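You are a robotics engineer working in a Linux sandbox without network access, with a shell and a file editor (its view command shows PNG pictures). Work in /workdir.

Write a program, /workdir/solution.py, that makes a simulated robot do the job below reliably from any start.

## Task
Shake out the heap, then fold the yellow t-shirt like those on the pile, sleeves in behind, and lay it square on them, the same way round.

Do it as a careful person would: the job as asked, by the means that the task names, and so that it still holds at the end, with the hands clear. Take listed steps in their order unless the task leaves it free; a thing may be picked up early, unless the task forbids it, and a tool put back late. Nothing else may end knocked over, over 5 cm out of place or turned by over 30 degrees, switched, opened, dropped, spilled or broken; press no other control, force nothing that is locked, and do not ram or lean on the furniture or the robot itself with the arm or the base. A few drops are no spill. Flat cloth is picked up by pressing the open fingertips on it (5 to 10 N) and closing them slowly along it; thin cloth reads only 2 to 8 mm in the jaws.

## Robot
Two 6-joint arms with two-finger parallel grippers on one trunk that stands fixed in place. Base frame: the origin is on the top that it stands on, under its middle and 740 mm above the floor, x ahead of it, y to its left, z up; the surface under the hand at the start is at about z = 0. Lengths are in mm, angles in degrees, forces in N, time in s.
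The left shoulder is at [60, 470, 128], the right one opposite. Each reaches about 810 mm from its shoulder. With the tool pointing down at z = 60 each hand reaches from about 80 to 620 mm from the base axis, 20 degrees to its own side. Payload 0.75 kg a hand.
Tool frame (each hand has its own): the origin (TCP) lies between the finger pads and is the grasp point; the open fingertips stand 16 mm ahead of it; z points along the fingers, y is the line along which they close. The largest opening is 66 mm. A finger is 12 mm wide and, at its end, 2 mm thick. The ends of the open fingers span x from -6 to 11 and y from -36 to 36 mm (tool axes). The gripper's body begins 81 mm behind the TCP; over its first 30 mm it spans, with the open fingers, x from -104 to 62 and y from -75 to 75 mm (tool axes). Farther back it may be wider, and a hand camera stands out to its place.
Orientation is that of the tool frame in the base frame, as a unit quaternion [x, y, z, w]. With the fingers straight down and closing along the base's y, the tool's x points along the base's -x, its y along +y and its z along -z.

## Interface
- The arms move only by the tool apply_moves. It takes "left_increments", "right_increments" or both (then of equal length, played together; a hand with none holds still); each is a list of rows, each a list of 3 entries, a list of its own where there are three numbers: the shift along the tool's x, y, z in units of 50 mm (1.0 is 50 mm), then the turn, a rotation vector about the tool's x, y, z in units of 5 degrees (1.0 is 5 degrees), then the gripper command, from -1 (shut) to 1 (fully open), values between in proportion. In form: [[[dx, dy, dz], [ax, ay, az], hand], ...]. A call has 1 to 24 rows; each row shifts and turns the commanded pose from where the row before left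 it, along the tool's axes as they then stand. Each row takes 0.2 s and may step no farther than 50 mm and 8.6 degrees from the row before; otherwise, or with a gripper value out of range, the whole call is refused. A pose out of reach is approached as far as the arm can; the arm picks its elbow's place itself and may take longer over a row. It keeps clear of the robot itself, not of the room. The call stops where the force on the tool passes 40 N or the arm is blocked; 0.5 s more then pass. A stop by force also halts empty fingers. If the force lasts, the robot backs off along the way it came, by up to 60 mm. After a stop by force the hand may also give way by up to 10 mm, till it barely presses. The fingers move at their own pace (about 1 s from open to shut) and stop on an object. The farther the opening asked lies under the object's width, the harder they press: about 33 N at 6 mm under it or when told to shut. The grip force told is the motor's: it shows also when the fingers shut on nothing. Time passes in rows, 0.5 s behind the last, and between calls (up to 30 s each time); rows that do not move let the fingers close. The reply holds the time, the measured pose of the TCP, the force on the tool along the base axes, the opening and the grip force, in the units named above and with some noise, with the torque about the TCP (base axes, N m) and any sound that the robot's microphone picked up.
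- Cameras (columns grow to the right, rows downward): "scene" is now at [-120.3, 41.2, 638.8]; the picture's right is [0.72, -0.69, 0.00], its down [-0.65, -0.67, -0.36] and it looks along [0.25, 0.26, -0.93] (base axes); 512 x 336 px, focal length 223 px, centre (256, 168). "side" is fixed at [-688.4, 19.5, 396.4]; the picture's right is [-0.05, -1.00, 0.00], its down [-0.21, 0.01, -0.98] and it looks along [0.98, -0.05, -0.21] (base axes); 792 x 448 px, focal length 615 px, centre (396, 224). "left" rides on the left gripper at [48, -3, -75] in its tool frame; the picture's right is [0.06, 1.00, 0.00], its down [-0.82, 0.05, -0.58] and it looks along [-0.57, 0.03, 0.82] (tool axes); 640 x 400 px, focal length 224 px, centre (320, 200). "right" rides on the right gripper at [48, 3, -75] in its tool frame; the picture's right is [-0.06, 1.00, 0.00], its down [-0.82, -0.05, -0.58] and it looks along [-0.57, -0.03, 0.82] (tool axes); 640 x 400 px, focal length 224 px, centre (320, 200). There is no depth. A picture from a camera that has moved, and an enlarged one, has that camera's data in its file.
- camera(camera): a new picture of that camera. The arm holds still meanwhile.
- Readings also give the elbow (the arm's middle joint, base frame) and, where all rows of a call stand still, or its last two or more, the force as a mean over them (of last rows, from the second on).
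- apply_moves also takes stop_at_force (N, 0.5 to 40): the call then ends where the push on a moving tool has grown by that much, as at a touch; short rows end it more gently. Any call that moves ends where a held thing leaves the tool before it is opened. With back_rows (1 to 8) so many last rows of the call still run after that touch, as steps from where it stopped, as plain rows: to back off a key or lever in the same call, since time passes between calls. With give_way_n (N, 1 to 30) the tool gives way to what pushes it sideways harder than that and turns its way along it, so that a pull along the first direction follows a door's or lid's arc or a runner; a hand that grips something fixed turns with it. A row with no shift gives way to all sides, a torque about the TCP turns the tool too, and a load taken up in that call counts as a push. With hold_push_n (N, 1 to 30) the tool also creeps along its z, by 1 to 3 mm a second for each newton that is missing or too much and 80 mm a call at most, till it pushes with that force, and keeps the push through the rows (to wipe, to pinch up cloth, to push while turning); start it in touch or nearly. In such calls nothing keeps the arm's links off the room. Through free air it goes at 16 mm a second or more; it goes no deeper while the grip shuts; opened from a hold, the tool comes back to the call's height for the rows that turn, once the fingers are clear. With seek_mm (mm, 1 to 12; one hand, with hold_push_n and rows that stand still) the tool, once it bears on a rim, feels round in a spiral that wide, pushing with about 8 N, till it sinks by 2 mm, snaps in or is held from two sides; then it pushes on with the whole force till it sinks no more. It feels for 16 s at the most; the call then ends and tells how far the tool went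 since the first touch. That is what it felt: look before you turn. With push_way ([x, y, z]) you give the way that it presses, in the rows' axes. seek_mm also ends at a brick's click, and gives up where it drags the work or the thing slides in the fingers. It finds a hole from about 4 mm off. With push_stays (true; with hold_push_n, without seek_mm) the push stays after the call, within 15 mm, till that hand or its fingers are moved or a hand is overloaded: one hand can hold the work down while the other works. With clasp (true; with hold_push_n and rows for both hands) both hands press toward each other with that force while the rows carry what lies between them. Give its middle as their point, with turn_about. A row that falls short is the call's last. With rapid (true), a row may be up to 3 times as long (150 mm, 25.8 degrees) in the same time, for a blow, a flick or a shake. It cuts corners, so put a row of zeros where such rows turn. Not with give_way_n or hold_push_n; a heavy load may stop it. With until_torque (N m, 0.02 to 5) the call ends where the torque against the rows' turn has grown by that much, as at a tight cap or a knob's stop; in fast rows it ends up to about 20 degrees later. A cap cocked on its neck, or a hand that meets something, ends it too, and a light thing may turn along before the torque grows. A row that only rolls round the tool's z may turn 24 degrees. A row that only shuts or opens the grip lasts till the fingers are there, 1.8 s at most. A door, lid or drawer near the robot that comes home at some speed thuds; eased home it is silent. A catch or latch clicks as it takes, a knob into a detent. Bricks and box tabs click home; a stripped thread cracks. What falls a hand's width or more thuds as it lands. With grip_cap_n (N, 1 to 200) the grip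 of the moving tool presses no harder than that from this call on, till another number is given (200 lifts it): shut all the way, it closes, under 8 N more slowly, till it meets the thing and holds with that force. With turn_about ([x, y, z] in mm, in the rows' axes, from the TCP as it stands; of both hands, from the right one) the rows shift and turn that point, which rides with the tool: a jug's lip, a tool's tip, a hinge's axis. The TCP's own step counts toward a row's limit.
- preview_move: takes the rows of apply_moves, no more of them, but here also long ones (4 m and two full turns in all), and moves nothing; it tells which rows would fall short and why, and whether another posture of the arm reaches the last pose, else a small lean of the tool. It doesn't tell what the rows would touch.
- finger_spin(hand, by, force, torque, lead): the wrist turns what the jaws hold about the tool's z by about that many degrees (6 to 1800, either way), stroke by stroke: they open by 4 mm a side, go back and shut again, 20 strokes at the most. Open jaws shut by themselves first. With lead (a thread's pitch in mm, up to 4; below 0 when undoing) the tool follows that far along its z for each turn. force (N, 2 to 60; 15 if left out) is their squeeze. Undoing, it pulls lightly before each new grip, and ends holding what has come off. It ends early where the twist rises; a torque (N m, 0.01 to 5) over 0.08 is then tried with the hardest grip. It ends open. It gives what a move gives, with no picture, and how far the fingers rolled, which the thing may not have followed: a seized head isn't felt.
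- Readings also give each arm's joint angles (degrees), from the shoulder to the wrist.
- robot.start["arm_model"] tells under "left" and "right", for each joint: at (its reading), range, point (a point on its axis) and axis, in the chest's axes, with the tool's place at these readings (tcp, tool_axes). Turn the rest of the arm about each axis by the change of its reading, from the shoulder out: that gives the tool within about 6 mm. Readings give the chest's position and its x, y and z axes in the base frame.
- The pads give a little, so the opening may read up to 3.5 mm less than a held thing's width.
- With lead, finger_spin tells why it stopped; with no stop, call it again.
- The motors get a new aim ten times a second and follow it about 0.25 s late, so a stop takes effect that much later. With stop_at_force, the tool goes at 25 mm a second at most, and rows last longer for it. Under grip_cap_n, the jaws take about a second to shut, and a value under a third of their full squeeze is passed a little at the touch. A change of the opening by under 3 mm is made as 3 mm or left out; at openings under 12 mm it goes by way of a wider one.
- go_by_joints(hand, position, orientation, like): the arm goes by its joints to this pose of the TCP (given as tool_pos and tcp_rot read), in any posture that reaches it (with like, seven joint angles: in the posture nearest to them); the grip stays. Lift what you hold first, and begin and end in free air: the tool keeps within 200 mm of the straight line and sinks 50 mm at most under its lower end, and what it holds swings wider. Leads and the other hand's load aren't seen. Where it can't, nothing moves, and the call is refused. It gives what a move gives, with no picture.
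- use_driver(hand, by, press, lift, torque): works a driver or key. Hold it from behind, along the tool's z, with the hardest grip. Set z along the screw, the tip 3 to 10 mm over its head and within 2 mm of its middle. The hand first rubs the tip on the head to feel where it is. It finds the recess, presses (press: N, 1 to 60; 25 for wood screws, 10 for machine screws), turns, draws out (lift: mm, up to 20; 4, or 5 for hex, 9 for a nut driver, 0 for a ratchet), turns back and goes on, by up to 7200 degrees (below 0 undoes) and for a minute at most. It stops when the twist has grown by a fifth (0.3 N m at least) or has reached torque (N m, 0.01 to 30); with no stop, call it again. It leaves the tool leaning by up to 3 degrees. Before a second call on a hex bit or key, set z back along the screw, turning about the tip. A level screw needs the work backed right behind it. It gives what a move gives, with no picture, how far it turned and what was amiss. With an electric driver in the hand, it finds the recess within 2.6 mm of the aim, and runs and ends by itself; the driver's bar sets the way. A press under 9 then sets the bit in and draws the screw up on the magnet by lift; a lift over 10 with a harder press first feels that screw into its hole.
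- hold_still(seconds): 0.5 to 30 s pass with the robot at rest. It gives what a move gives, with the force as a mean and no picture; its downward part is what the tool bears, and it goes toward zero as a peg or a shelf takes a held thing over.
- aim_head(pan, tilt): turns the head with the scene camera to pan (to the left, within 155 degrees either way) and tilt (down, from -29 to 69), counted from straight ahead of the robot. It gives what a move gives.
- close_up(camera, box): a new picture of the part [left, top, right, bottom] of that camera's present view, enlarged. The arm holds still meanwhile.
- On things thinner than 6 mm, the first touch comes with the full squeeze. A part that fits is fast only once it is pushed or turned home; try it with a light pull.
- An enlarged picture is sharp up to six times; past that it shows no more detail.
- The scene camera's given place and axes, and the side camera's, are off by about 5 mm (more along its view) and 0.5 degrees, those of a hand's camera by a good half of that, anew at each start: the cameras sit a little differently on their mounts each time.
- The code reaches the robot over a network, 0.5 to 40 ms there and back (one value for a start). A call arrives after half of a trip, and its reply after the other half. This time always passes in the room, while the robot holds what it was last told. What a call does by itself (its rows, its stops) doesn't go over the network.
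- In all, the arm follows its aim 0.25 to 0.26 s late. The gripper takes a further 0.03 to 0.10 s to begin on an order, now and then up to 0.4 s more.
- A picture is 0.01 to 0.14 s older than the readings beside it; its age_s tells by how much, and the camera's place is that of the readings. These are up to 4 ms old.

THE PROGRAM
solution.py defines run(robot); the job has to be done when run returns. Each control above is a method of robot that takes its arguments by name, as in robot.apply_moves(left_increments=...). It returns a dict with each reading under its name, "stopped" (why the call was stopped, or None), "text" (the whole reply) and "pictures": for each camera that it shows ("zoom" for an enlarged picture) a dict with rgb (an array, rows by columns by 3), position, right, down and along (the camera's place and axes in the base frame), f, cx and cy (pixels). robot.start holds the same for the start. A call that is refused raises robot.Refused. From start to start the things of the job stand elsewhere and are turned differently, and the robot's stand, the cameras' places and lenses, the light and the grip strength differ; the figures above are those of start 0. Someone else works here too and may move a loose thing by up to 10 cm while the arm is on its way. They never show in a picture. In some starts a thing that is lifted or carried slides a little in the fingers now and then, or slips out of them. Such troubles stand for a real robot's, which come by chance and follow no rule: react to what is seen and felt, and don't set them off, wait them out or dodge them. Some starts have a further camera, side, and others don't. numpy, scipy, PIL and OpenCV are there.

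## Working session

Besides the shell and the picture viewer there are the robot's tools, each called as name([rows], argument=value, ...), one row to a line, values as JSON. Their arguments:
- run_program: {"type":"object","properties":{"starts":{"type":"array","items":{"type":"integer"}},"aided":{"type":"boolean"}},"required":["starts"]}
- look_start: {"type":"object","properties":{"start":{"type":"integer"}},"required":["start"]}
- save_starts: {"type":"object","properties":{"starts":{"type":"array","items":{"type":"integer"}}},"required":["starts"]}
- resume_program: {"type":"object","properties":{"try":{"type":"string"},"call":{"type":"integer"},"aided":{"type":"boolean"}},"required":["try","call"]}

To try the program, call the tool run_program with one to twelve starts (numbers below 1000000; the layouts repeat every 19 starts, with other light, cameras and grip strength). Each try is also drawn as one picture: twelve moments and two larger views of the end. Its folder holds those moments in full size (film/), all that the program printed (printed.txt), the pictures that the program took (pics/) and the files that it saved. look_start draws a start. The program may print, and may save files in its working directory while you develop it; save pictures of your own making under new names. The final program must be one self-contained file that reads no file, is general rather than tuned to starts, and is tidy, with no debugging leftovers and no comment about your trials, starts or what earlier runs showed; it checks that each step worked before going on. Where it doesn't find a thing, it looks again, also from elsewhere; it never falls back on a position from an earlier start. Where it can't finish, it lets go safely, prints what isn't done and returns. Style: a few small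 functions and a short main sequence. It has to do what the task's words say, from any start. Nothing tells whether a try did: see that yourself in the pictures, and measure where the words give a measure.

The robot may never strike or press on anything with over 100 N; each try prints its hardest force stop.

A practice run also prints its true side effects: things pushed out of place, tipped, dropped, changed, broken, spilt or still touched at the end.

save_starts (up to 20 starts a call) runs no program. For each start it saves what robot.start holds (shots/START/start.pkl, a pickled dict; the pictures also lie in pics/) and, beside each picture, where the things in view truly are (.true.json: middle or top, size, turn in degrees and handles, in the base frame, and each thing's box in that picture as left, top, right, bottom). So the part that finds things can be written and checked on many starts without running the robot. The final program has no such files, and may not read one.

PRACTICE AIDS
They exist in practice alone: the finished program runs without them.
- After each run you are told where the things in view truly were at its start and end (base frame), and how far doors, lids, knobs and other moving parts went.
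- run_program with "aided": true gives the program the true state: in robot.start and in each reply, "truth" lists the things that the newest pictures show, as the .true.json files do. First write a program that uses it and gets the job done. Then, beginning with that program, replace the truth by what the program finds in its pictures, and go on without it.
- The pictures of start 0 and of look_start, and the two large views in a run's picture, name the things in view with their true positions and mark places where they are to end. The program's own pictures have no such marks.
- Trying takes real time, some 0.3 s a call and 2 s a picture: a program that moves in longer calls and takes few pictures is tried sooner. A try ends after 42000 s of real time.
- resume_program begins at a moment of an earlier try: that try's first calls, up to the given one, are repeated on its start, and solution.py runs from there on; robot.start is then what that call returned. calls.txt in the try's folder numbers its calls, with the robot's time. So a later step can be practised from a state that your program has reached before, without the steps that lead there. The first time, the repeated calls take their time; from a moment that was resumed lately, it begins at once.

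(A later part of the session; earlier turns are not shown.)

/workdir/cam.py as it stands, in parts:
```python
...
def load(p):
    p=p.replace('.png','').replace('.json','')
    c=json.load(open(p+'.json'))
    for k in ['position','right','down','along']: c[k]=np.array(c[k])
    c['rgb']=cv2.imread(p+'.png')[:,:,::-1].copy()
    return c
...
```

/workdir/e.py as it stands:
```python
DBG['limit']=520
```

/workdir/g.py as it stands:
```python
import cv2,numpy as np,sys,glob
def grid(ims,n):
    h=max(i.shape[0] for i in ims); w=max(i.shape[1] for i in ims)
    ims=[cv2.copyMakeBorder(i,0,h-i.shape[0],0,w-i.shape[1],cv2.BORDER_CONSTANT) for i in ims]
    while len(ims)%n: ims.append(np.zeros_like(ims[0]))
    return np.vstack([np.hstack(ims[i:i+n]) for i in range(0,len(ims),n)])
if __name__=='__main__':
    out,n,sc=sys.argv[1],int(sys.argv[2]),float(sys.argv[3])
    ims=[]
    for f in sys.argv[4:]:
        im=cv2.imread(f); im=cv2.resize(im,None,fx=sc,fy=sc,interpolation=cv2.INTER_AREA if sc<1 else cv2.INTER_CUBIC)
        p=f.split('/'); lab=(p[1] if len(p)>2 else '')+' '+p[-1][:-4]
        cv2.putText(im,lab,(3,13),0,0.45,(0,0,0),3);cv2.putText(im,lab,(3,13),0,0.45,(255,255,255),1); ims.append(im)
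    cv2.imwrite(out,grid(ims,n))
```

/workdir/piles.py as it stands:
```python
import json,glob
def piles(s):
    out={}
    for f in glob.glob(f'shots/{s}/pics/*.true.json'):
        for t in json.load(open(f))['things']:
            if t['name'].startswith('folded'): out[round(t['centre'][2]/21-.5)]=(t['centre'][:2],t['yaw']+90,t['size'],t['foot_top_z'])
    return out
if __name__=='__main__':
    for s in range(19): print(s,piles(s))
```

```bash
cd /workdir; cat e2.py; cat v.py; cat set.sh; cat r2.sh; ls; ls runs | tr '\n' ' ' | cut -c1-3000
```

```text
DBG['limit']=999
def main(robot):
    arms,eyes=Arms(robot),Eyes(robot); eyes.offset=np.array(OFFSET); arms.misread.update(left=np.array([-1.,-4]),right=np.array([1.,4])); DBG['side']=True
    strip = Outline(survey(arms, eyes))
    fold = (strip.near + strip.far) / 2 - 7
    right, left = strip.edges(fold)
    pinch(arms, {"left": Spot(strip.place(fold + 3, left - INSET[0]) + arms.misread["left"], -strip.across),
                 "right": Spot(strip.place(fold - 3, right + INSET[1]) + arms.misread["right"], strip.across)}, OPEN, least_lean=25, level=4.0)
    span, tilt = arms.span() + 6, (arms.tip("left") - arms.tip("right"))[2] / 2
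    def line(middle, angle, z):
        tips = pair(middle, angle + 90, z, span)
        return {"left": tips["left"] + tilt * UP, "right": tips["right"] - tilt * UP}
    here=lambda shift,z,t=0: line(strip.place(fold + shift, (right + left) / 2+t), strip.angle, z)
    pile, angle = eyes.pile_for_arms(); way = toward(angle); aside=(3 + 0.4 * angle) * toward(angle - 90)
    clear = {"left": turned(tool_axes(angle - 90), at(toward(130), 0), 35), "right": tool_axes(angle + 90, 5)}
    def note():
        arms.run(); DBG['j']=j=DBG.get('j',0)+1; L,R=arms.tip('left'),arms.tip('right'); c=(L+R)/2; v=unit((L-R)[:2]); F=np.array([[v[1],-v[0]],v]); t=truth(robot.camera(camera='scene'))
        rel=lambda q:np.append(F@(np.array(q[:2])-c[:2]),q[2]); print('##',j,'z',_f(np.array([L[2],R[2]])),'n',_f(rel(t['neck'])),'hL hR cR cL',*[_f(rel(q)) for q in t['own_corners']])

    variant(**{k:v for k,v in locals().items() if k in('arms','line','here','pile','angle','way','clear','note','strip','aside','eyes')})
def finish(arms,eyes):
    release(arms, HANDS, -0.1).by(HANDS, np.array([60.0, 0.0, 100.0]))
    print('FAULT',fault_on_pile(arms,eyes))
OFFSET=(0,4,0); INSET=(27,25)
def variant(arms,line,here,pile,angle,way,clear,note,strip,aside,eyes):
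    def low(tips,d): return {'left':tips['left'],'right':tips['right']-d*UP}
    for shift, z in ((25, 72), (120, 172), (165, 172), (-100, 160)):
        arms.to(here(shift,z), step=35)
    arms.to(low(line(pile + 170 * way + 220 * toward(90 + min(angle, 0)), (strip.angle + angle) / 2, H),DROP), step=35)
    arms.to(low(line(pile + 170 * way + aside + OVER * toward(angle - 90), angle, H-4),DROP), step=35); note()
    if OVER>30: arms.carry([line(pile + 165 * way + aside, angle, 165)], clear); note()
    for shift,z in ROUTE:
        arms.carry([line(pile + shift * way + aside, angle, z)], clear); note()
    arms.carry([line(pile + shift * way, angle, z) for shift, z in ONTO_PILE]); finish(arms,eyes)
H,DROP,OVER,ROUTE=172,0,15,OVER_PILE
MID=((125,188),(45,197),(-25,164))
cat e2.py v.py > e.py; echo "$1" >> e.py; sh b.sh; python3 -c "import solution"
d=$(ls -d runs/0*_start* | tail -1); r=$(basename $d | cut -c1-3); grep -E '^##|FAULT|Error|!!' $d/log.txt | cut -c1-130; python3 ev.py $r | sed 's/.*moved/moved/'; cp v/a.png v/e$r.png
__pycache__
b.sh
cam.py
chk.py
chk2.py
chk3.py
desync.py
e.py
e0.py
e1.py
e2.py
e_whole.py
ed.py
ev.py
final.py
fitcheck.py
fl.py
fl2.py
flow.sh
g.py
hem.py
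holds.py
ink.pkl
inkt.py
inkv.py
lays.py
log.txt
m.sh
mock.py
mock2.py
nf.py
old
op.py
pax.py
pics
piles.py
pm.py
r.sh
r2.sh
rg.py
runs
set.sh
sh.py
shots
sk.py
sl.py
solution.py
src
src_046
start0
sw.py
t1.py
tn.py
tr.py
v
v.py
v.sh
002_start0 003_start0 004_start0 004_start1 004_start11 004_start4 005_start0 005_start1 005_start11 005_start17 005_start2 005_start3 005_start4 005_start5 005_start6 005_start7 005_start8 005_start9 006_start1 007_start0 007_start1 007_start11 007_start17 007_start18 007_start2 007_start3 007_start4 007_start5 007_start6 007_start7 007_start8 008_start1 009_start1 010_start1 011_start1 012_start1 013_start1 014_start1 015_start1 016_start1 016_start2 016_start3 016_start4 016_start5 016_start6 016_start7 016_start8 017_start1 018_start0 018_start1 018_start11 018_start17 018_start18 018_start2 018_start3 018_start4 018_start5 018_start7 018_start8 018_start9 019_start0 019_start1 019_start11 019_start17 019_start18 019_start2 019_start3 019_start4 019_start5 019_start7 019_start8 019_start9 020_start1 021_start0 021_start1 021_start11 021_start17 021_start18 021_start2 021_start3 021_start4 021_start5 021_start7 021_start8 021_start9 022_start17 023_start9 024_start9 025_start9 026_start10 026_start12 026_start13 026_start14 026_start15 026_start16 026_start21 026_start23 026_start26 026_start28 026_start36 026_start6 027_start19 027_start24 027_start27 027_start30 027_start31 027_start32 027_start33 027_start34 027_start37 027_start40 027_start55 027_start74 028_start40 029_start40 030_start40 031_start40 032_start40 033_start38 033_start39 033_start41 033_start42 033_start45 033_start47 033_start50 033_start52 033_start53 033_start56 033_start59 033_start93 034_start100 034_start101 034_start102 034_start103 034_start104 034_start105 034_start106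 034_start107 034_start108 034_start109 034_start110 034_start111 035_start112 035_start113 035_start114 035_start115 035_start116 035_start117 035_start118 035_start119 035_start120 035_start121 035_start122 035_start128 036_start101 036_start102 036_start107 036_start112 036_start113 036_start114 036_start116 036_start118 036_start121 036_start122 036_start125 036_start128 037_start112 038_start129 038_start130 038_start131 038_start132 038_start133 038_start134 038_start135 038_start138 038_start142 038_start143 038_start144 038_start146 039_start129 039_start132 039_start133 039_start135 039_start136 039_start137 039_start138 039_start139 039_start143 039_start144 039_start146 039_start150 040_start140 040_start141 040_start145 040_start147 040_start148 040_start149 040_start151 040_start152 040_start153 040_start160 040_start163 040_start169 041_start148 042_start148 043_start148 044_start148 045_start148 046_start171 046_start172 046_start173 046_start174 046_start175 046_start176 046_start178 046_start180 046_start181 046_start183 046_start184 046_start188 047_start172 048_start172 049_start201 049_start204 049_start205 049_start206 049_start207 049_start208 049_start209 049_start210 049_start211 049_start213 049_start215 049_start217 
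```

```bash
cd /workdir; sed -n '/^def fold_onto_pile/,/^def fault/p' runs/039_start129/solution.py | head -60; grep -n "STRIP_WIDTH =" runs/039_start129/solution.py; grep -n "sweep = \|collar_of(shape, centre)\[0\]" runs/039_start129/solution.py; python3 sw.py 039 | cut -c1-250; python3 ev.py 039
```

```text
def fold_onto_pile(arms, eyes):
    """Lifts the strip across its middle, its ends still on the table, and draws it onto the pile, the collar half on top."""
    strip = Outline(survey(arms, eyes))
    widths = [np.ptp(strip.edges(s)) for s in np.linspace(strip.near + 25, strip.far - 60, 14)]
    if not (465 < strip.length < 520 and 160 < min(widths) and max(widths) < 225):
        raise Mishap("the sides are not folded neatly")
    if eyes.pile is None:
        raise Mishap("the pile is not to be seen")
    fold = (strip.near + strip.far) / 2 - 7
    right, left = strip.edges(fold)
    pinch(arms, {"left": Spot(strip.place(fold + 3.5, left - 27) + arms.misread["left"], -strip.across),
                 "right": Spot(strip.place(fold - 3.5, right + 25) + arms.misread["right"], strip.across)},
          OPEN, least_lean=25, level=4.0)
    span, tilt = arms.span() + 6, (arms.tip("left") - arms.tip("right"))[2] / 2

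    def line(middle, angle, z):
        tips = pair(middle, angle + 90, z, span)
        return {"left": tips["left"] + tilt * UP, "right": tips["right"] - tilt * UP}

    for shift, z in ((25, 72), (120, 172), (165, 172), (-100, 160)):
        arms.to(line(strip.place(fold + shift, (right + left) / 2), strip.angle, z), step=35)
    pile, angle = eyes.pile_for_arms()
    way = toward(angle)
    arms.to(line(pile + 170 * way + 220 * toward(90 + min(angle, 0)), (strip.angle + angle) / 2, 172), step=35)
    arms.to(line(pile + 170 * way - 18 * toward(angle + 90), angle, 168), step=35).run()
    clear_of_mast = {"left": turned(tool_axes(angle - 90), at(toward(130), 0), 35), "right": tool_axes(angle + 90, 5)}
    arms.carry([line(pile + shift * way, angle, z) for shift, z in OVER_PILE], clear_of_mast)
    pile = pile + eyes.follow_pile()
    arms.carry([line(pile + shift * way, angle, z) for shift, z in ONTO_PILE])
    release(arms, HANDS, -0.1).by(HANDS, np.array([60.0, 0.0, 100.0]))


def fault_on_pile(arms, eyes):
49:STRIP_WIDTH = 187.0
822:    shoulder, hem = collar_of(shape, centre)[0] - 90, centre - 100
825:    span, sweep = arms.span() + 6, np.array([236.0, 168.0])
840:        sweep = np.clip(sweep - 2 * excess, (196, 150), (285, 215))
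039 129 a0  -1 R [-70. -68. -72. -71. -73. -73. -70.] L [122. 123. 121. 116. 113. 110. 106.] cuffs [ 99. -38.] | end R -90 L 107 W 197 near 193 neck [124.   6.] cuffs [ 73. -41.]
039 132 a0 -10 R [-91. -83. -86. -88. -89. -89. -91.] L [ 91. 101. 102.  96.  93.  89.  87.] cuffs [ 52. -72.] | end R -116 L 94 W 209 near 180 neck [140.  29.] cuffs [ 23. -60.]
039 133 a0  -5 R [-74. -75. -71. -72. -74. -75. -74.] L [119. 122. 118. 114. 113. 113. 111.] cuffs [ 84. -61.] | end R -102 L 122 W 224 near 176 neck [109.  -4.] cuffs [ 39. -36.]
039 135 a0 -13 R [-83. -76. -80. -82. -82. -81. -79.] L [ 99. 106. 106. 105. 102.  99.  99.] cuffs [ 81. -72.] | end R -114 L 103 W 216 near 188 neck [114.  15.] cuffs [ 33. -54.]
039 136 a0 -11 R [-87. -85. -79. -79. -81. -83. -83.] L [121. 119. 115. 109. 109. 109. 107.] cuffs [ 85. -53.] | end R -90 L 113 W 203 near 192 neck [ 96. -21.] cuffs [ 58. -38.]
039 137 a0 -14 R [ -99.  -99. -101.  -99. -101. -101.  -99.] L [97. 97. 97. 91. 89. 87. 85.] cuffs [ 62. -84.] | end R -110 L 85 W 195 near 187 neck [101.  -1.] cuffs [ 49. -65.]
039 138 a0   7 R [-116. -106.  -98.  -98.  -96.  -98. -100.] L [94. 92. 90. 86. 82. 80. 78.] cuffs [ 61. -93.] | end R -184 L 82 W 265 near 189 neck [119.  34.] cuffs [ 11. -88.]
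039 139 a0 -11 R [-91. -87. -85. -85. -89. -87. -89.] L [109.  97.  95.  97.  95.  95.  93.] cuffs [ 73. -84.] | end R -99 L 103 W 202 near 169 neck [117.   4.] cuffs [ 52. -60.]
039 146 a0  -2 R [-82. -70. -74. -74. -76. -77. -81.] L [103. 114. 123. 112. 109. 106. 105.] cuffs [ 96. -49.] | end R -90 L 131 W 221 near 191 neck [128.  -3.] cuffs [74.  7.]
039 150 a0  28 R [-83. -77. -77. -81. -83. -79. -82.] L [ 91. 105. 114. 111. 108. 103.  98.] cuffs [ 71. -48.] | end R -99 L 93 W 192 near 193 neck [149.  22.] cuffs [ 33. -36.]
10
[ -87.  -83.  -82.  -83.  -84.  -84.  -85.  105.  108.  108.  104.  101.   99.   97. -109.  103.  212.    8.  120.   -3.]
[12. 12. 10.  9.  9.  9.  9. 12. 11. 11. 10. 10. 10. 10. 26. 15. 21. 16. 16. 12.]
strip far w 183.35810292414413 4.404033304751241 corr -0.37518468581033715 [-1.75, 532.68]
R corr 0.6423906410102159 L corr 0.8193436181854071
039 129 seen [1. 2.] moved (array([0., 0.]), 0.0) NR,FR,FL,NL [-99. -97.] [120. -84.] [ 97. 113.] [-119.   96.] neck [124.   6.] 45.0 hem [82. 73.] [114.  -3.] top 78.0 ctr [-8. 13.]
039 132 seen [-7. -2.] moved (array([0., 0.]), 0.0) NR,FR,FL,NL [-108.  -90.] [113. -87.] [ 95. 122.] [-112.   90.] neck [140.  29.] 52.0 hem [105.  44.] [98. -2.] top 88.0 ctr [ 2. 12.]
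039 133 seen [-10.  -3.] moved (array([-21.,   0.]), -2.0) NR,FR,FL,NL [-110.  -95.] [ 101. -106.] [ 90. 118.] [-134.   81.] neck [109.  -4.] 36.0 hem [71. 43.] [107. -58.] top 76.0 ctr [-12.  -1.]
039 135 seen [-12.  -7.] moved (array([-11.,   3.]), 0.0) NR,FR,FL,NL [-127. -100.] [ 87. -99.] [ 78. 117.] [-130.   88.] neck [114.  15.] 46.0 hem [74. 14.] [ 81. -31.] top 84.0 ctr [-24.   7.]
039 136 seen [-18.   0.] moved (array([-22.,   5.]), -1.0) NR,FR,FL,NL [-139. -101.] [  86. -111.] [80. 92.] [-138.   90.] neck [ 96. -21.] 43.0 hem [76. 35.] [ 70. -99.] top 81.0 ctr [-34. -15.]
039 137 seen [-18.  -5.] moved (array([-18.,   3.]), -2.0) NR,FR,FL,NL [-140. -103.] [  87. -110.] [99. 84.] [-140.   84.] neck [101.  -1.] 42.0 hem [78. 55.] [ 73. -68.] top 78.0 ctr [-31.  -9.]
039 138 seen [-0.  1.] moved (array([-12.,   1.]), -1.0) NR,FR,FL,NL [-105.  -95.] [  71. -150.] [110. 115.] [-113.   95.] neck [119.  34.] 32.0 hem [107.  57.] [  63. -140.] top 85.0 ctr [-7.  2.]
039 139 seen [ 1. -1.] moved (array([-1., -0.]), 0.0) NR,FR,FL,NL [-116.  -88.] [109. -95.] [ 97. 108.] [-125.   81.] neck [117.   4.] 45.0 hem [82. 76.] [ 94. -28.] top 82.0 ctr [-10.   5.]
039 146 seen [ 2. -3.] moved (array([0., 0.]), 0.0) NR,FR,FL,NL [-112.  -87.] [108. -92.] [ 82. 129.] [-115.  104.] neck [128.  -3.] 49.0 hem [100.  46.] [100. -22.] top 91.0 ctr [-5. 16.]
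039 150 seen [ 6. 15.] moved (array([0., 0.]), 0.0) NR,FR,FL,NL [-96. -95.] [128. -77.] [ 99. 115.] [-112.   98.] neck [149.  22.] 46.0 hem [102.  68.] [109.   1.] top 85.0 ctr [ 6. 20.]
```

View /workdir/v/a.png

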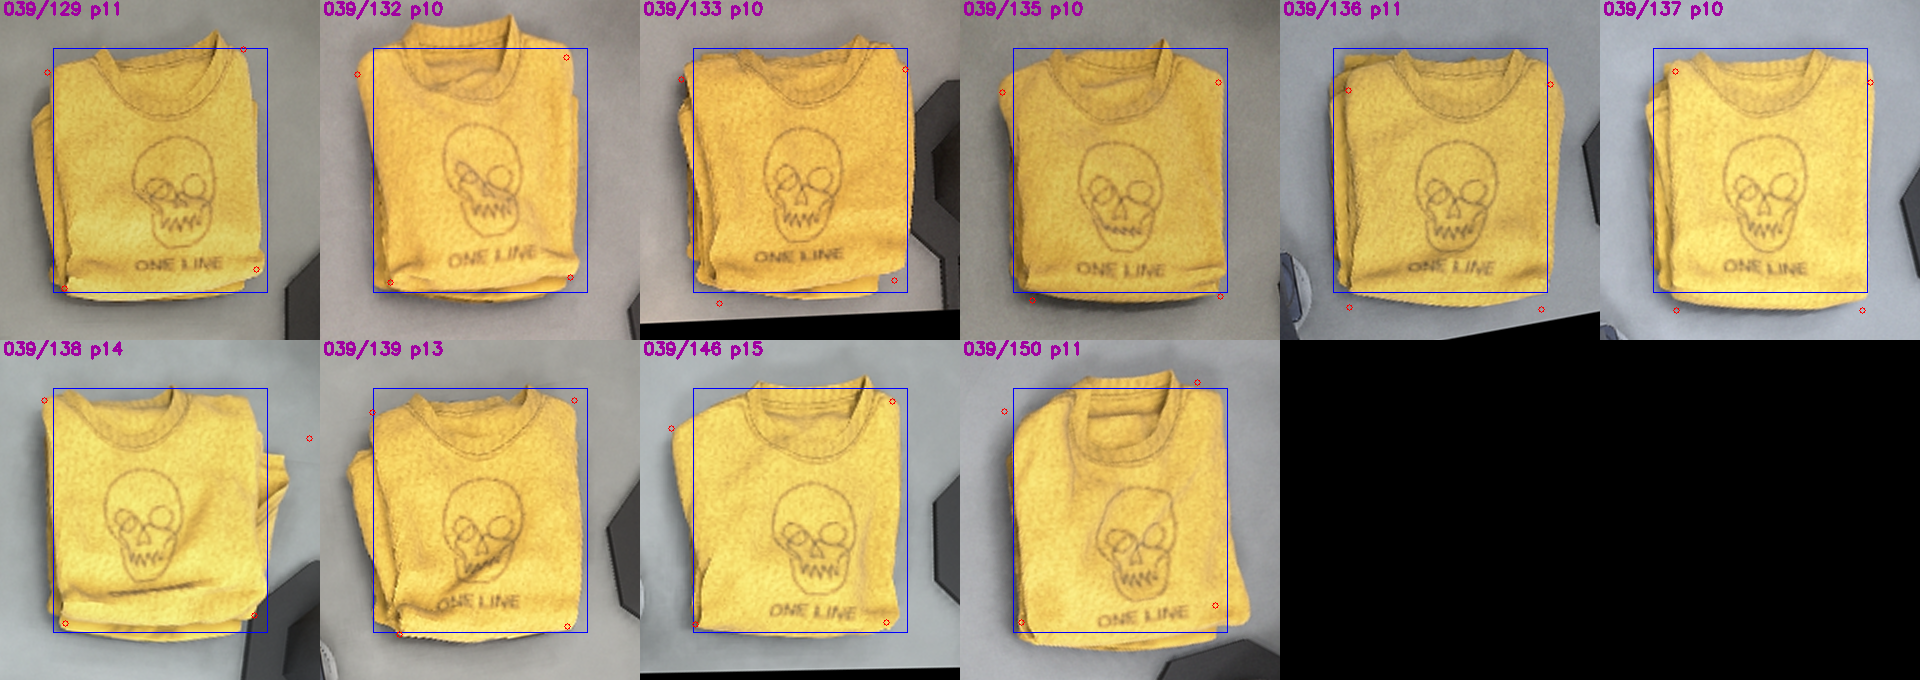

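```bash
cd /workdir; for r in 026 027 033 034 035 036 038 039 040 046; do f=$(ls runs/${r}_start*/solution.py | head -1); echo "== $r: $(grep -E '^OVER_PILE|^STRIP_WIDTH|^CROSSING' $f | tr '\n' ' ')"; sed -n '/^def fold_onto_pile/,/^def /p' $f | grep -E 'for shift, z in|carry' | cut -c1-170 | head -4;  python3 sw.py $r 2>&1 | grep -o 'W [0-9]* near [0-9]*' | awk '{printf "%s/%s ",$2,$4}'; echo; python3 ev.py $r 2>/dev/null | grep -o 'moved (array([^)]*' | sed 's/moved (array(//' | tr -d ' ' | tr '\n' ' '; echo; done
```

```text
== 026: STRIP_WIDTH = 199.0 OVER_PILE = ((85, 168), (30, 200), (-25, 170), (-84, 97), (-103, 66)) 
    for shift, z in ((25, 72), (120, 175), (-110, 160)):
    for shift, z in OVER_PILE:
        arms.carry(line(pile + shift * way, angle, z), clear_of_mast)

[-1.,-0.] [0.,0.] [0.,0.] [0.,0.] [-1.,-0.] [-26.,-3.] [0.,0.] [0.,0.] [0.,0.] [0.,0.] [-1.,0.] [0.,0.] [-1.,0.] [-6.,-1.] 
== 027: STRIP_WIDTH = 194.0 
    for shift, z in ((25, 72), (120, 172), (165, 172), (-100, 160)):
    for shift, z in ((85, 168), (30, 195), (-25, 165), (-80, 96), (-99, 66)):
        arms.carry(line(pile + shift * way, angle, z), clear_of_mast)

[-16.,3.] [-16.,3.] [0.,0.] [0.,0.] [0.,0.] [0.,0.] [-25.,4.] [0.,0.] [-56.,6.] [0.,0.] 
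== 033: STRIP_WIDTH = 194.0 
    for shift, z in ((25, 72), (120, 172), (165, 172), (-100, 160)):
    for shift, z in ((100, 130), (30, 108), (-68, 96), (-97, 66)):
        arms.carry(line(pile + shift * way, angle, z), clear_of_mast)
229/186 253/203 238/192 216/197 229/180 216/198 212/197 196/193 203/181 221/190 
[-29.,4.] [-1.,0.] [0.,0.] [-22.,1.] [-32.,6.] [-1.,0.] [-32.,9.] [0.,0.] [-11.,1.] [-9.,-0.] 
== 034: STRIP_WIDTH = 194.0 OVER_PILE = ((125, 208), (70, 214), (25, 196), (-25, 158), (-78, 96), (-95, 66)) 
    for shift, z in ((25, 72), (120, 172), (165, 172), (-100, 160)):
    for shift, z in OVER_PILE:
        arms.carry(line(pile + shift * way, angle, z), clear_of_mast)
208/186 238/185 221/194 218/186 201/181 223/197 225/185 
[0.,0.] [0.,0.] [0.,0.] [0.,0.] [0.,0.] [-4.,5.] [0.,0.] 
== 035: STRIP_WIDTH = 194.0 OVER_PILE = ((125, 208), (45, 212), (-25, 158), (-78, 96), (-97, 66)) 
    for shift, z in ((25, 72), (120, 172), (165, 172), (-100, 160)):
    arms.carry([line(pile + shift * way, angle, z) for shift, z in OVER_PILE], clear_of_mast)
236/197 217/181 254/197 219/195 196/189 238/185 214/201 243/193 
[0.,0.] [-11.,7.] [0.,0.] [0.,0.] [-1.,-0.] [0.,0.] [0.,0.] [0.,0.] 
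== 036: STRIP_WIDTH = 192.0 OVER_PILE = ((125, 208), (45, 212), (-25, 158), (-78, 96), (-97, 66)) 
    for shift, z in ((25, 72), (120, 172), (165, 172), (-100, 160)):
    arms.carry([line(pile + shift * way, angle, z) for shift, z in OVER_PILE], clear_of_mast)
228/176 226/164 242/195 259/196 211/180 215/175 209/183 
[-1.,-0.] [0.,0.] [-30.,10.] [0.,0.] [0.,0.] [0.,0.] [0.,0.] 
== 038: STRIP_WIDTH = 192.0 OVER_PILE, ONTO_PILE = ((125, 208), (45, 214), (-25, 158)), ((-78, 96), (-99, 66)) 
    for shift, z in ((25, 72), (120, 172), (165, 172), (-100, 160)):
    arms.carry([line(pile + shift * way, angle, z) for shift, z in OVER_PILE], clear_of_mast)
    arms.carry([line(pile + shift * way, angle, z) for shift, z in ONTO_PILE])
228/193 232/193 219/181 227/177 239/195 248/194 221/184 221/183 211/181 243/181 
[0.,0.] [0.,0.] [0.,0.] [0.,0.] [0.,0.] [0.,0.] [-19.,8.] [0.,0.] [0.,0.] [-1.,-0.] 
== 039: STRIP_WIDTH = 187.0 OVER_PILE, ONTO_PILE = ((90, 176), (35, 204), (-25, 170)), ((-83, 97), (-100, 66)) 
    for shift, z in ((25, 72), (120, 172), (165, 172), (-100, 160)):
    arms.carry([line(pile + shift * way, angle, z) for shift, z in OVER_PILE], clear_of_mast)
    arms.carry([line(pile + shift * way, angle, z) for shift, z in ONTO_PILE])
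197/193 209/180 224/176 216/188 203/192 195/187 265/189 202/169 221/191 192/193 
[0.,0.] [0.,0.] [-21.,0.] [-11.,3.] [-22.,5.] [-18.,3.] [-12.,1.] [-1.,-0.] [0.,0.] [0.,0.] 
== 040: STRIP_WIDTH = 187.0 OVER_PILE, ONTO_PILE = ((125, 207), (45, 214), (-25, 164)), ((-80, 96), (-99, 66)) 
    for shift, z in ((25, 72), (120, 172), (165, 172), (-100, 160)):
    arms.carry([line(pile + shift * way + aside, angle, z) for shift, z in OVER_PILE], clear_of_mast)
    arms.carry([line(pile + shift * way, angle, z) for shift, z in ONTO_PILE])
243/171 227/190 215/199 219/183 239/197 203/180 241/177 208/188 221/197 202/189 241/186 246/184 
[0.,0.] [-1.,2.] [0.,0.] [0.,0.] [-1.,1.] [0.,0.] [0.,0.] [0.,0.] [0.,0.] [0.,0.] [0.,0.] [0.,0.] 
== 046: STRIP_WIDTH = 187.0 OVER_PILE, ONTO_PILE = ((125, 188), (45, 197), (-25, 164)), ((-79, 96), (-97, 66)) 
    for shift, z in ((25, 72), (120, 172), (165, 172), (-100, 160)):
    arms.carry([line(pile + shift * way + aside, angle, z) for shift, z in OVER_PILE], clear_of_mast)
    arms.carry([line(pile + shift * way, angle, z) for shift, z in ONTO_PILE])
218/176 240/192 228/184 242/187 201/193 232/186 236/193 205/176 208/188 215/187 
[-3.,1.] [-38.,6.] [0.,0.] [0.,0.] [-6.,4.] [0.,0.] [0.,0.] [0.,0.] [0.,0.] [-4.,-1.] 
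```

```bash
cd /workdir; python3 sw.py 034,035,036,038,040,046,049 > v/sw.txt; tail -5 v/sw.txt; python3 - <<'E'
import numpy as np
R=np.load('/workdir/v/sw.npy'); np.set_printoptions(precision=2,suppress=True,linewidth=200)
r,l=R[:,5],R[:,12]; eR,eL,W,nt,ns,a0=R[:,14:20].T
def reg(y,X,names):
    A=np.c_[np.ones(len(y)),np.array(X).T-np.mean(X,1)]; b,*_=np.linalg.lstsq(A,y,rcond=None); res=y-A@b; se=np.sqrt(np.diag(np.linalg.inv(A.T@A)))*res.std()
    print(' '.join(f'{n}={v:.2f}±{e:.2f}' for n,v,e in zip(['c']+names,b,se)),'res %.1f (raw %.1f)'%(res.std(),y.std()))
print('r',r.mean(),r.std(),'l',l.mean(),l.std(),'w',(l-r).mean(),(l-r).std())
for n,y in (('eR',eR),('eL',eL),('W',W),('neck t',nt),('neck s',ns)):
    print(n,end=': '); reg(y,[r,l,R[:,9]-R[:,2],a0],['r','l','midW','a0'])
E
```

```text
78
[ -96.  -93.  -91.  -91.  -91.  -91.  -91.  102.  104.  101.   98.   96.   95.   94. -121.  106.  227.    9.  116.   -0.]
[10. 11. 11. 10. 10. 10. 10.  8.  8.  8.  8.  9.  9.  9. 16. 17. 14. 16. 12. 14.]
strip far w 186.22053657196386 7.465111242155109 corr 0.05418600121767013 [0.1, 207.98]
R corr 0.49479698853006854 L corr 0.6163183115274354
r -91.19335294555894 9.820999994852695 l 95.0271836264049 9.204836345520519 w 186.22053657196386 7.465111242155109
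eR: c=-121.12±1.51 r=0.47±0.37 l=0.48±0.32 midW=0.01±0.43 a0=0.04±0.12 res 13.4 (raw 15.8)
eL: c=105.81±1.43 r=0.66±0.35 l=0.64±0.30 midW=0.24±0.41 a0=-0.03±0.11 res 12.6 (raw 16.7)
W: c=226.92±1.56 r=0.19±0.38 l=0.17±0.33 midW=0.23±0.44 a0=-0.07±0.12 res 13.7 (raw 14.0)
neck t: c=8.82±1.55 r=-0.59±0.38 l=-0.50±0.33 midW=-0.64±0.44 a0=0.07±0.12 res 13.7 (raw 16.2)
neck s: c=115.63±1.25 r=0.18±0.31 l=0.31±0.26 midW=-0.11±0.36 a0=-0.11±0.10 res 11.0 (raw 11.8)
```

```bash
cd /workdir; python3 ev.py 026,027 | python3 -c "
import sys,re
for l in sys.stdin:
    c=re.findall(r'\[([^\]]*)\]',l.split('NR,FR,FL,NL')[1]); c=[[float(x) for x in q.split()] for q in c]
    print(l[:7],'W %.0f near %.0f'%(c[2][1]-c[1][1],c[3][1]-c[0][1]),'FR',c[1],'FL',c[2],'neck',c[4],'hem',c[5],c[6])
"
```

```text
026 6 s W 212 near 193 FR [114.0, -109.0] FL [114.0, 103.0] neck [124.0, 1.0] hem [102.0, 76.0] [106.0, -33.0]
026 10  W 217 near 201 FR [107.0, -97.0] FL [86.0, 120.0] neck [114.0, 14.0] hem [85.0, 77.0] [97.0, -24.0]
026 10  W 214 near 193 FR [110.0, -97.0] FL [96.0, 117.0] neck [117.0, 21.0] hem [97.0, 75.0] [103.0, -45.0]
026 12  W 222 near 206 FR [113.0, -93.0] FL [85.0, 129.0] neck [114.0, 17.0] hem [74.0, 90.0] [102.0, -45.0]
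026 13  W 238 near 197 FR [101.0, -119.0] FL [67.0, 119.0] neck [112.0, -17.0] hem [84.0, 79.0] [91.0, -66.0]
026 14  W 227 near 195 FR [84.0, -115.0] FL [98.0, 112.0] neck [107.0, -1.0] hem [87.0, 67.0] [96.0, -48.0]
026 15  W 236 near 195 FR [98.0, -117.0] FL [100.0, 119.0] neck [120.0, -12.0] hem [99.0, 106.0] [104.0, -37.0]
026 16  W 213 near 193 FR [96.0, -120.0] FL [95.0, 93.0] neck [113.0, -18.0] hem [80.0, 69.0] [88.0, -64.0]
026 21  W 246 near 209 FR [87.0, -116.0] FL [82.0, 130.0] neck [104.0, -19.0] hem [85.0, 119.0] [93.0, -29.0]
026 21  W 254 near 201 FR [94.0, -123.0] FL [69.0, 131.0] neck [110.0, -11.0] hem [84.0, 104.0] [77.0, -30.0]
026 26  W 230 near 183 FR [90.0, -127.0] FL [98.0, 103.0] neck [111.0, 2.0] hem [104.0, 76.0] [72.0, -63.0]
026 28  W 231 near 206 FR [74.0, -116.0] FL [84.0, 115.0] neck [114.0, -23.0] hem [71.0, 79.0] [72.0, -2.0]
026 36  W 181 near 196 FR [90.0, -90.0] FL [81.0, 91.0] neck [109.0, 5.0] hem [72.0, 43.0] [80.0, -4.0]
026 36  W 179 near 194 FR [90.0, -102.0] FL [104.0, 77.0] neck [119.0, 1.0] hem [77.0, 44.0] [82.0, -15.0]
027 19  W 210 near 172 FR [112.0, -99.0] FL [107.0, 111.0] neck [117.0, 9.0] hem [99.0, 37.0] [102.0, -41.0]
027 19  W 241 near 197 FR [90.0, -114.0] FL [86.0, 127.0] neck [105.0, 14.0] hem [92.0, 47.0] [89.0, -66.0]
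027 30  W 221 near 194 FR [101.0, -118.0] FL [103.0, 103.0] neck [117.0, -9.0] hem [85.0, 92.0] [90.0, -48.0]
027 31  W 219 near 208 FR [114.0, -92.0] FL [87.0, 127.0] neck [115.0, 6.0] hem [74.0, 79.0] [100.0, -51.0]
027 32  W 215 near 198 FR [108.0, -95.0] FL [95.0, 120.0] neck [118.0, 4.0] hem [106.0, 62.0] [110.0, -41.0]
027 33  W 236 near 201 FR [104.0, -107.0] FL [78.0, 129.0] neck [138.0, -12.0] hem [82.0, 63.0] [78.0, 41.0]
027 34  W 215 near 194 FR [100.0, -114.0] FL [97.0, 101.0] neck [112.0, 12.0] hem [100.0, 61.0] [91.0, -35.0]
027 37  W 201 near 186 FR [99.0, -113.0] FL [101.0, 88.0] neck [109.0, -2.0] hem [97.0, 43.0] [83.0, -74.0]
027 40  W 222 near 195 FR [97.0, -105.0] FL [93.0, 117.0] neck [105.0, 15.0] hem [96.0, 62.0] [100.0, -51.0]
027 55  W 208 near 197 FR [123.0, -86.0] FL [117.0, 122.0] neck [133.0, 21.0] hem [94.0, 70.0] [123.0, -50.0]
```

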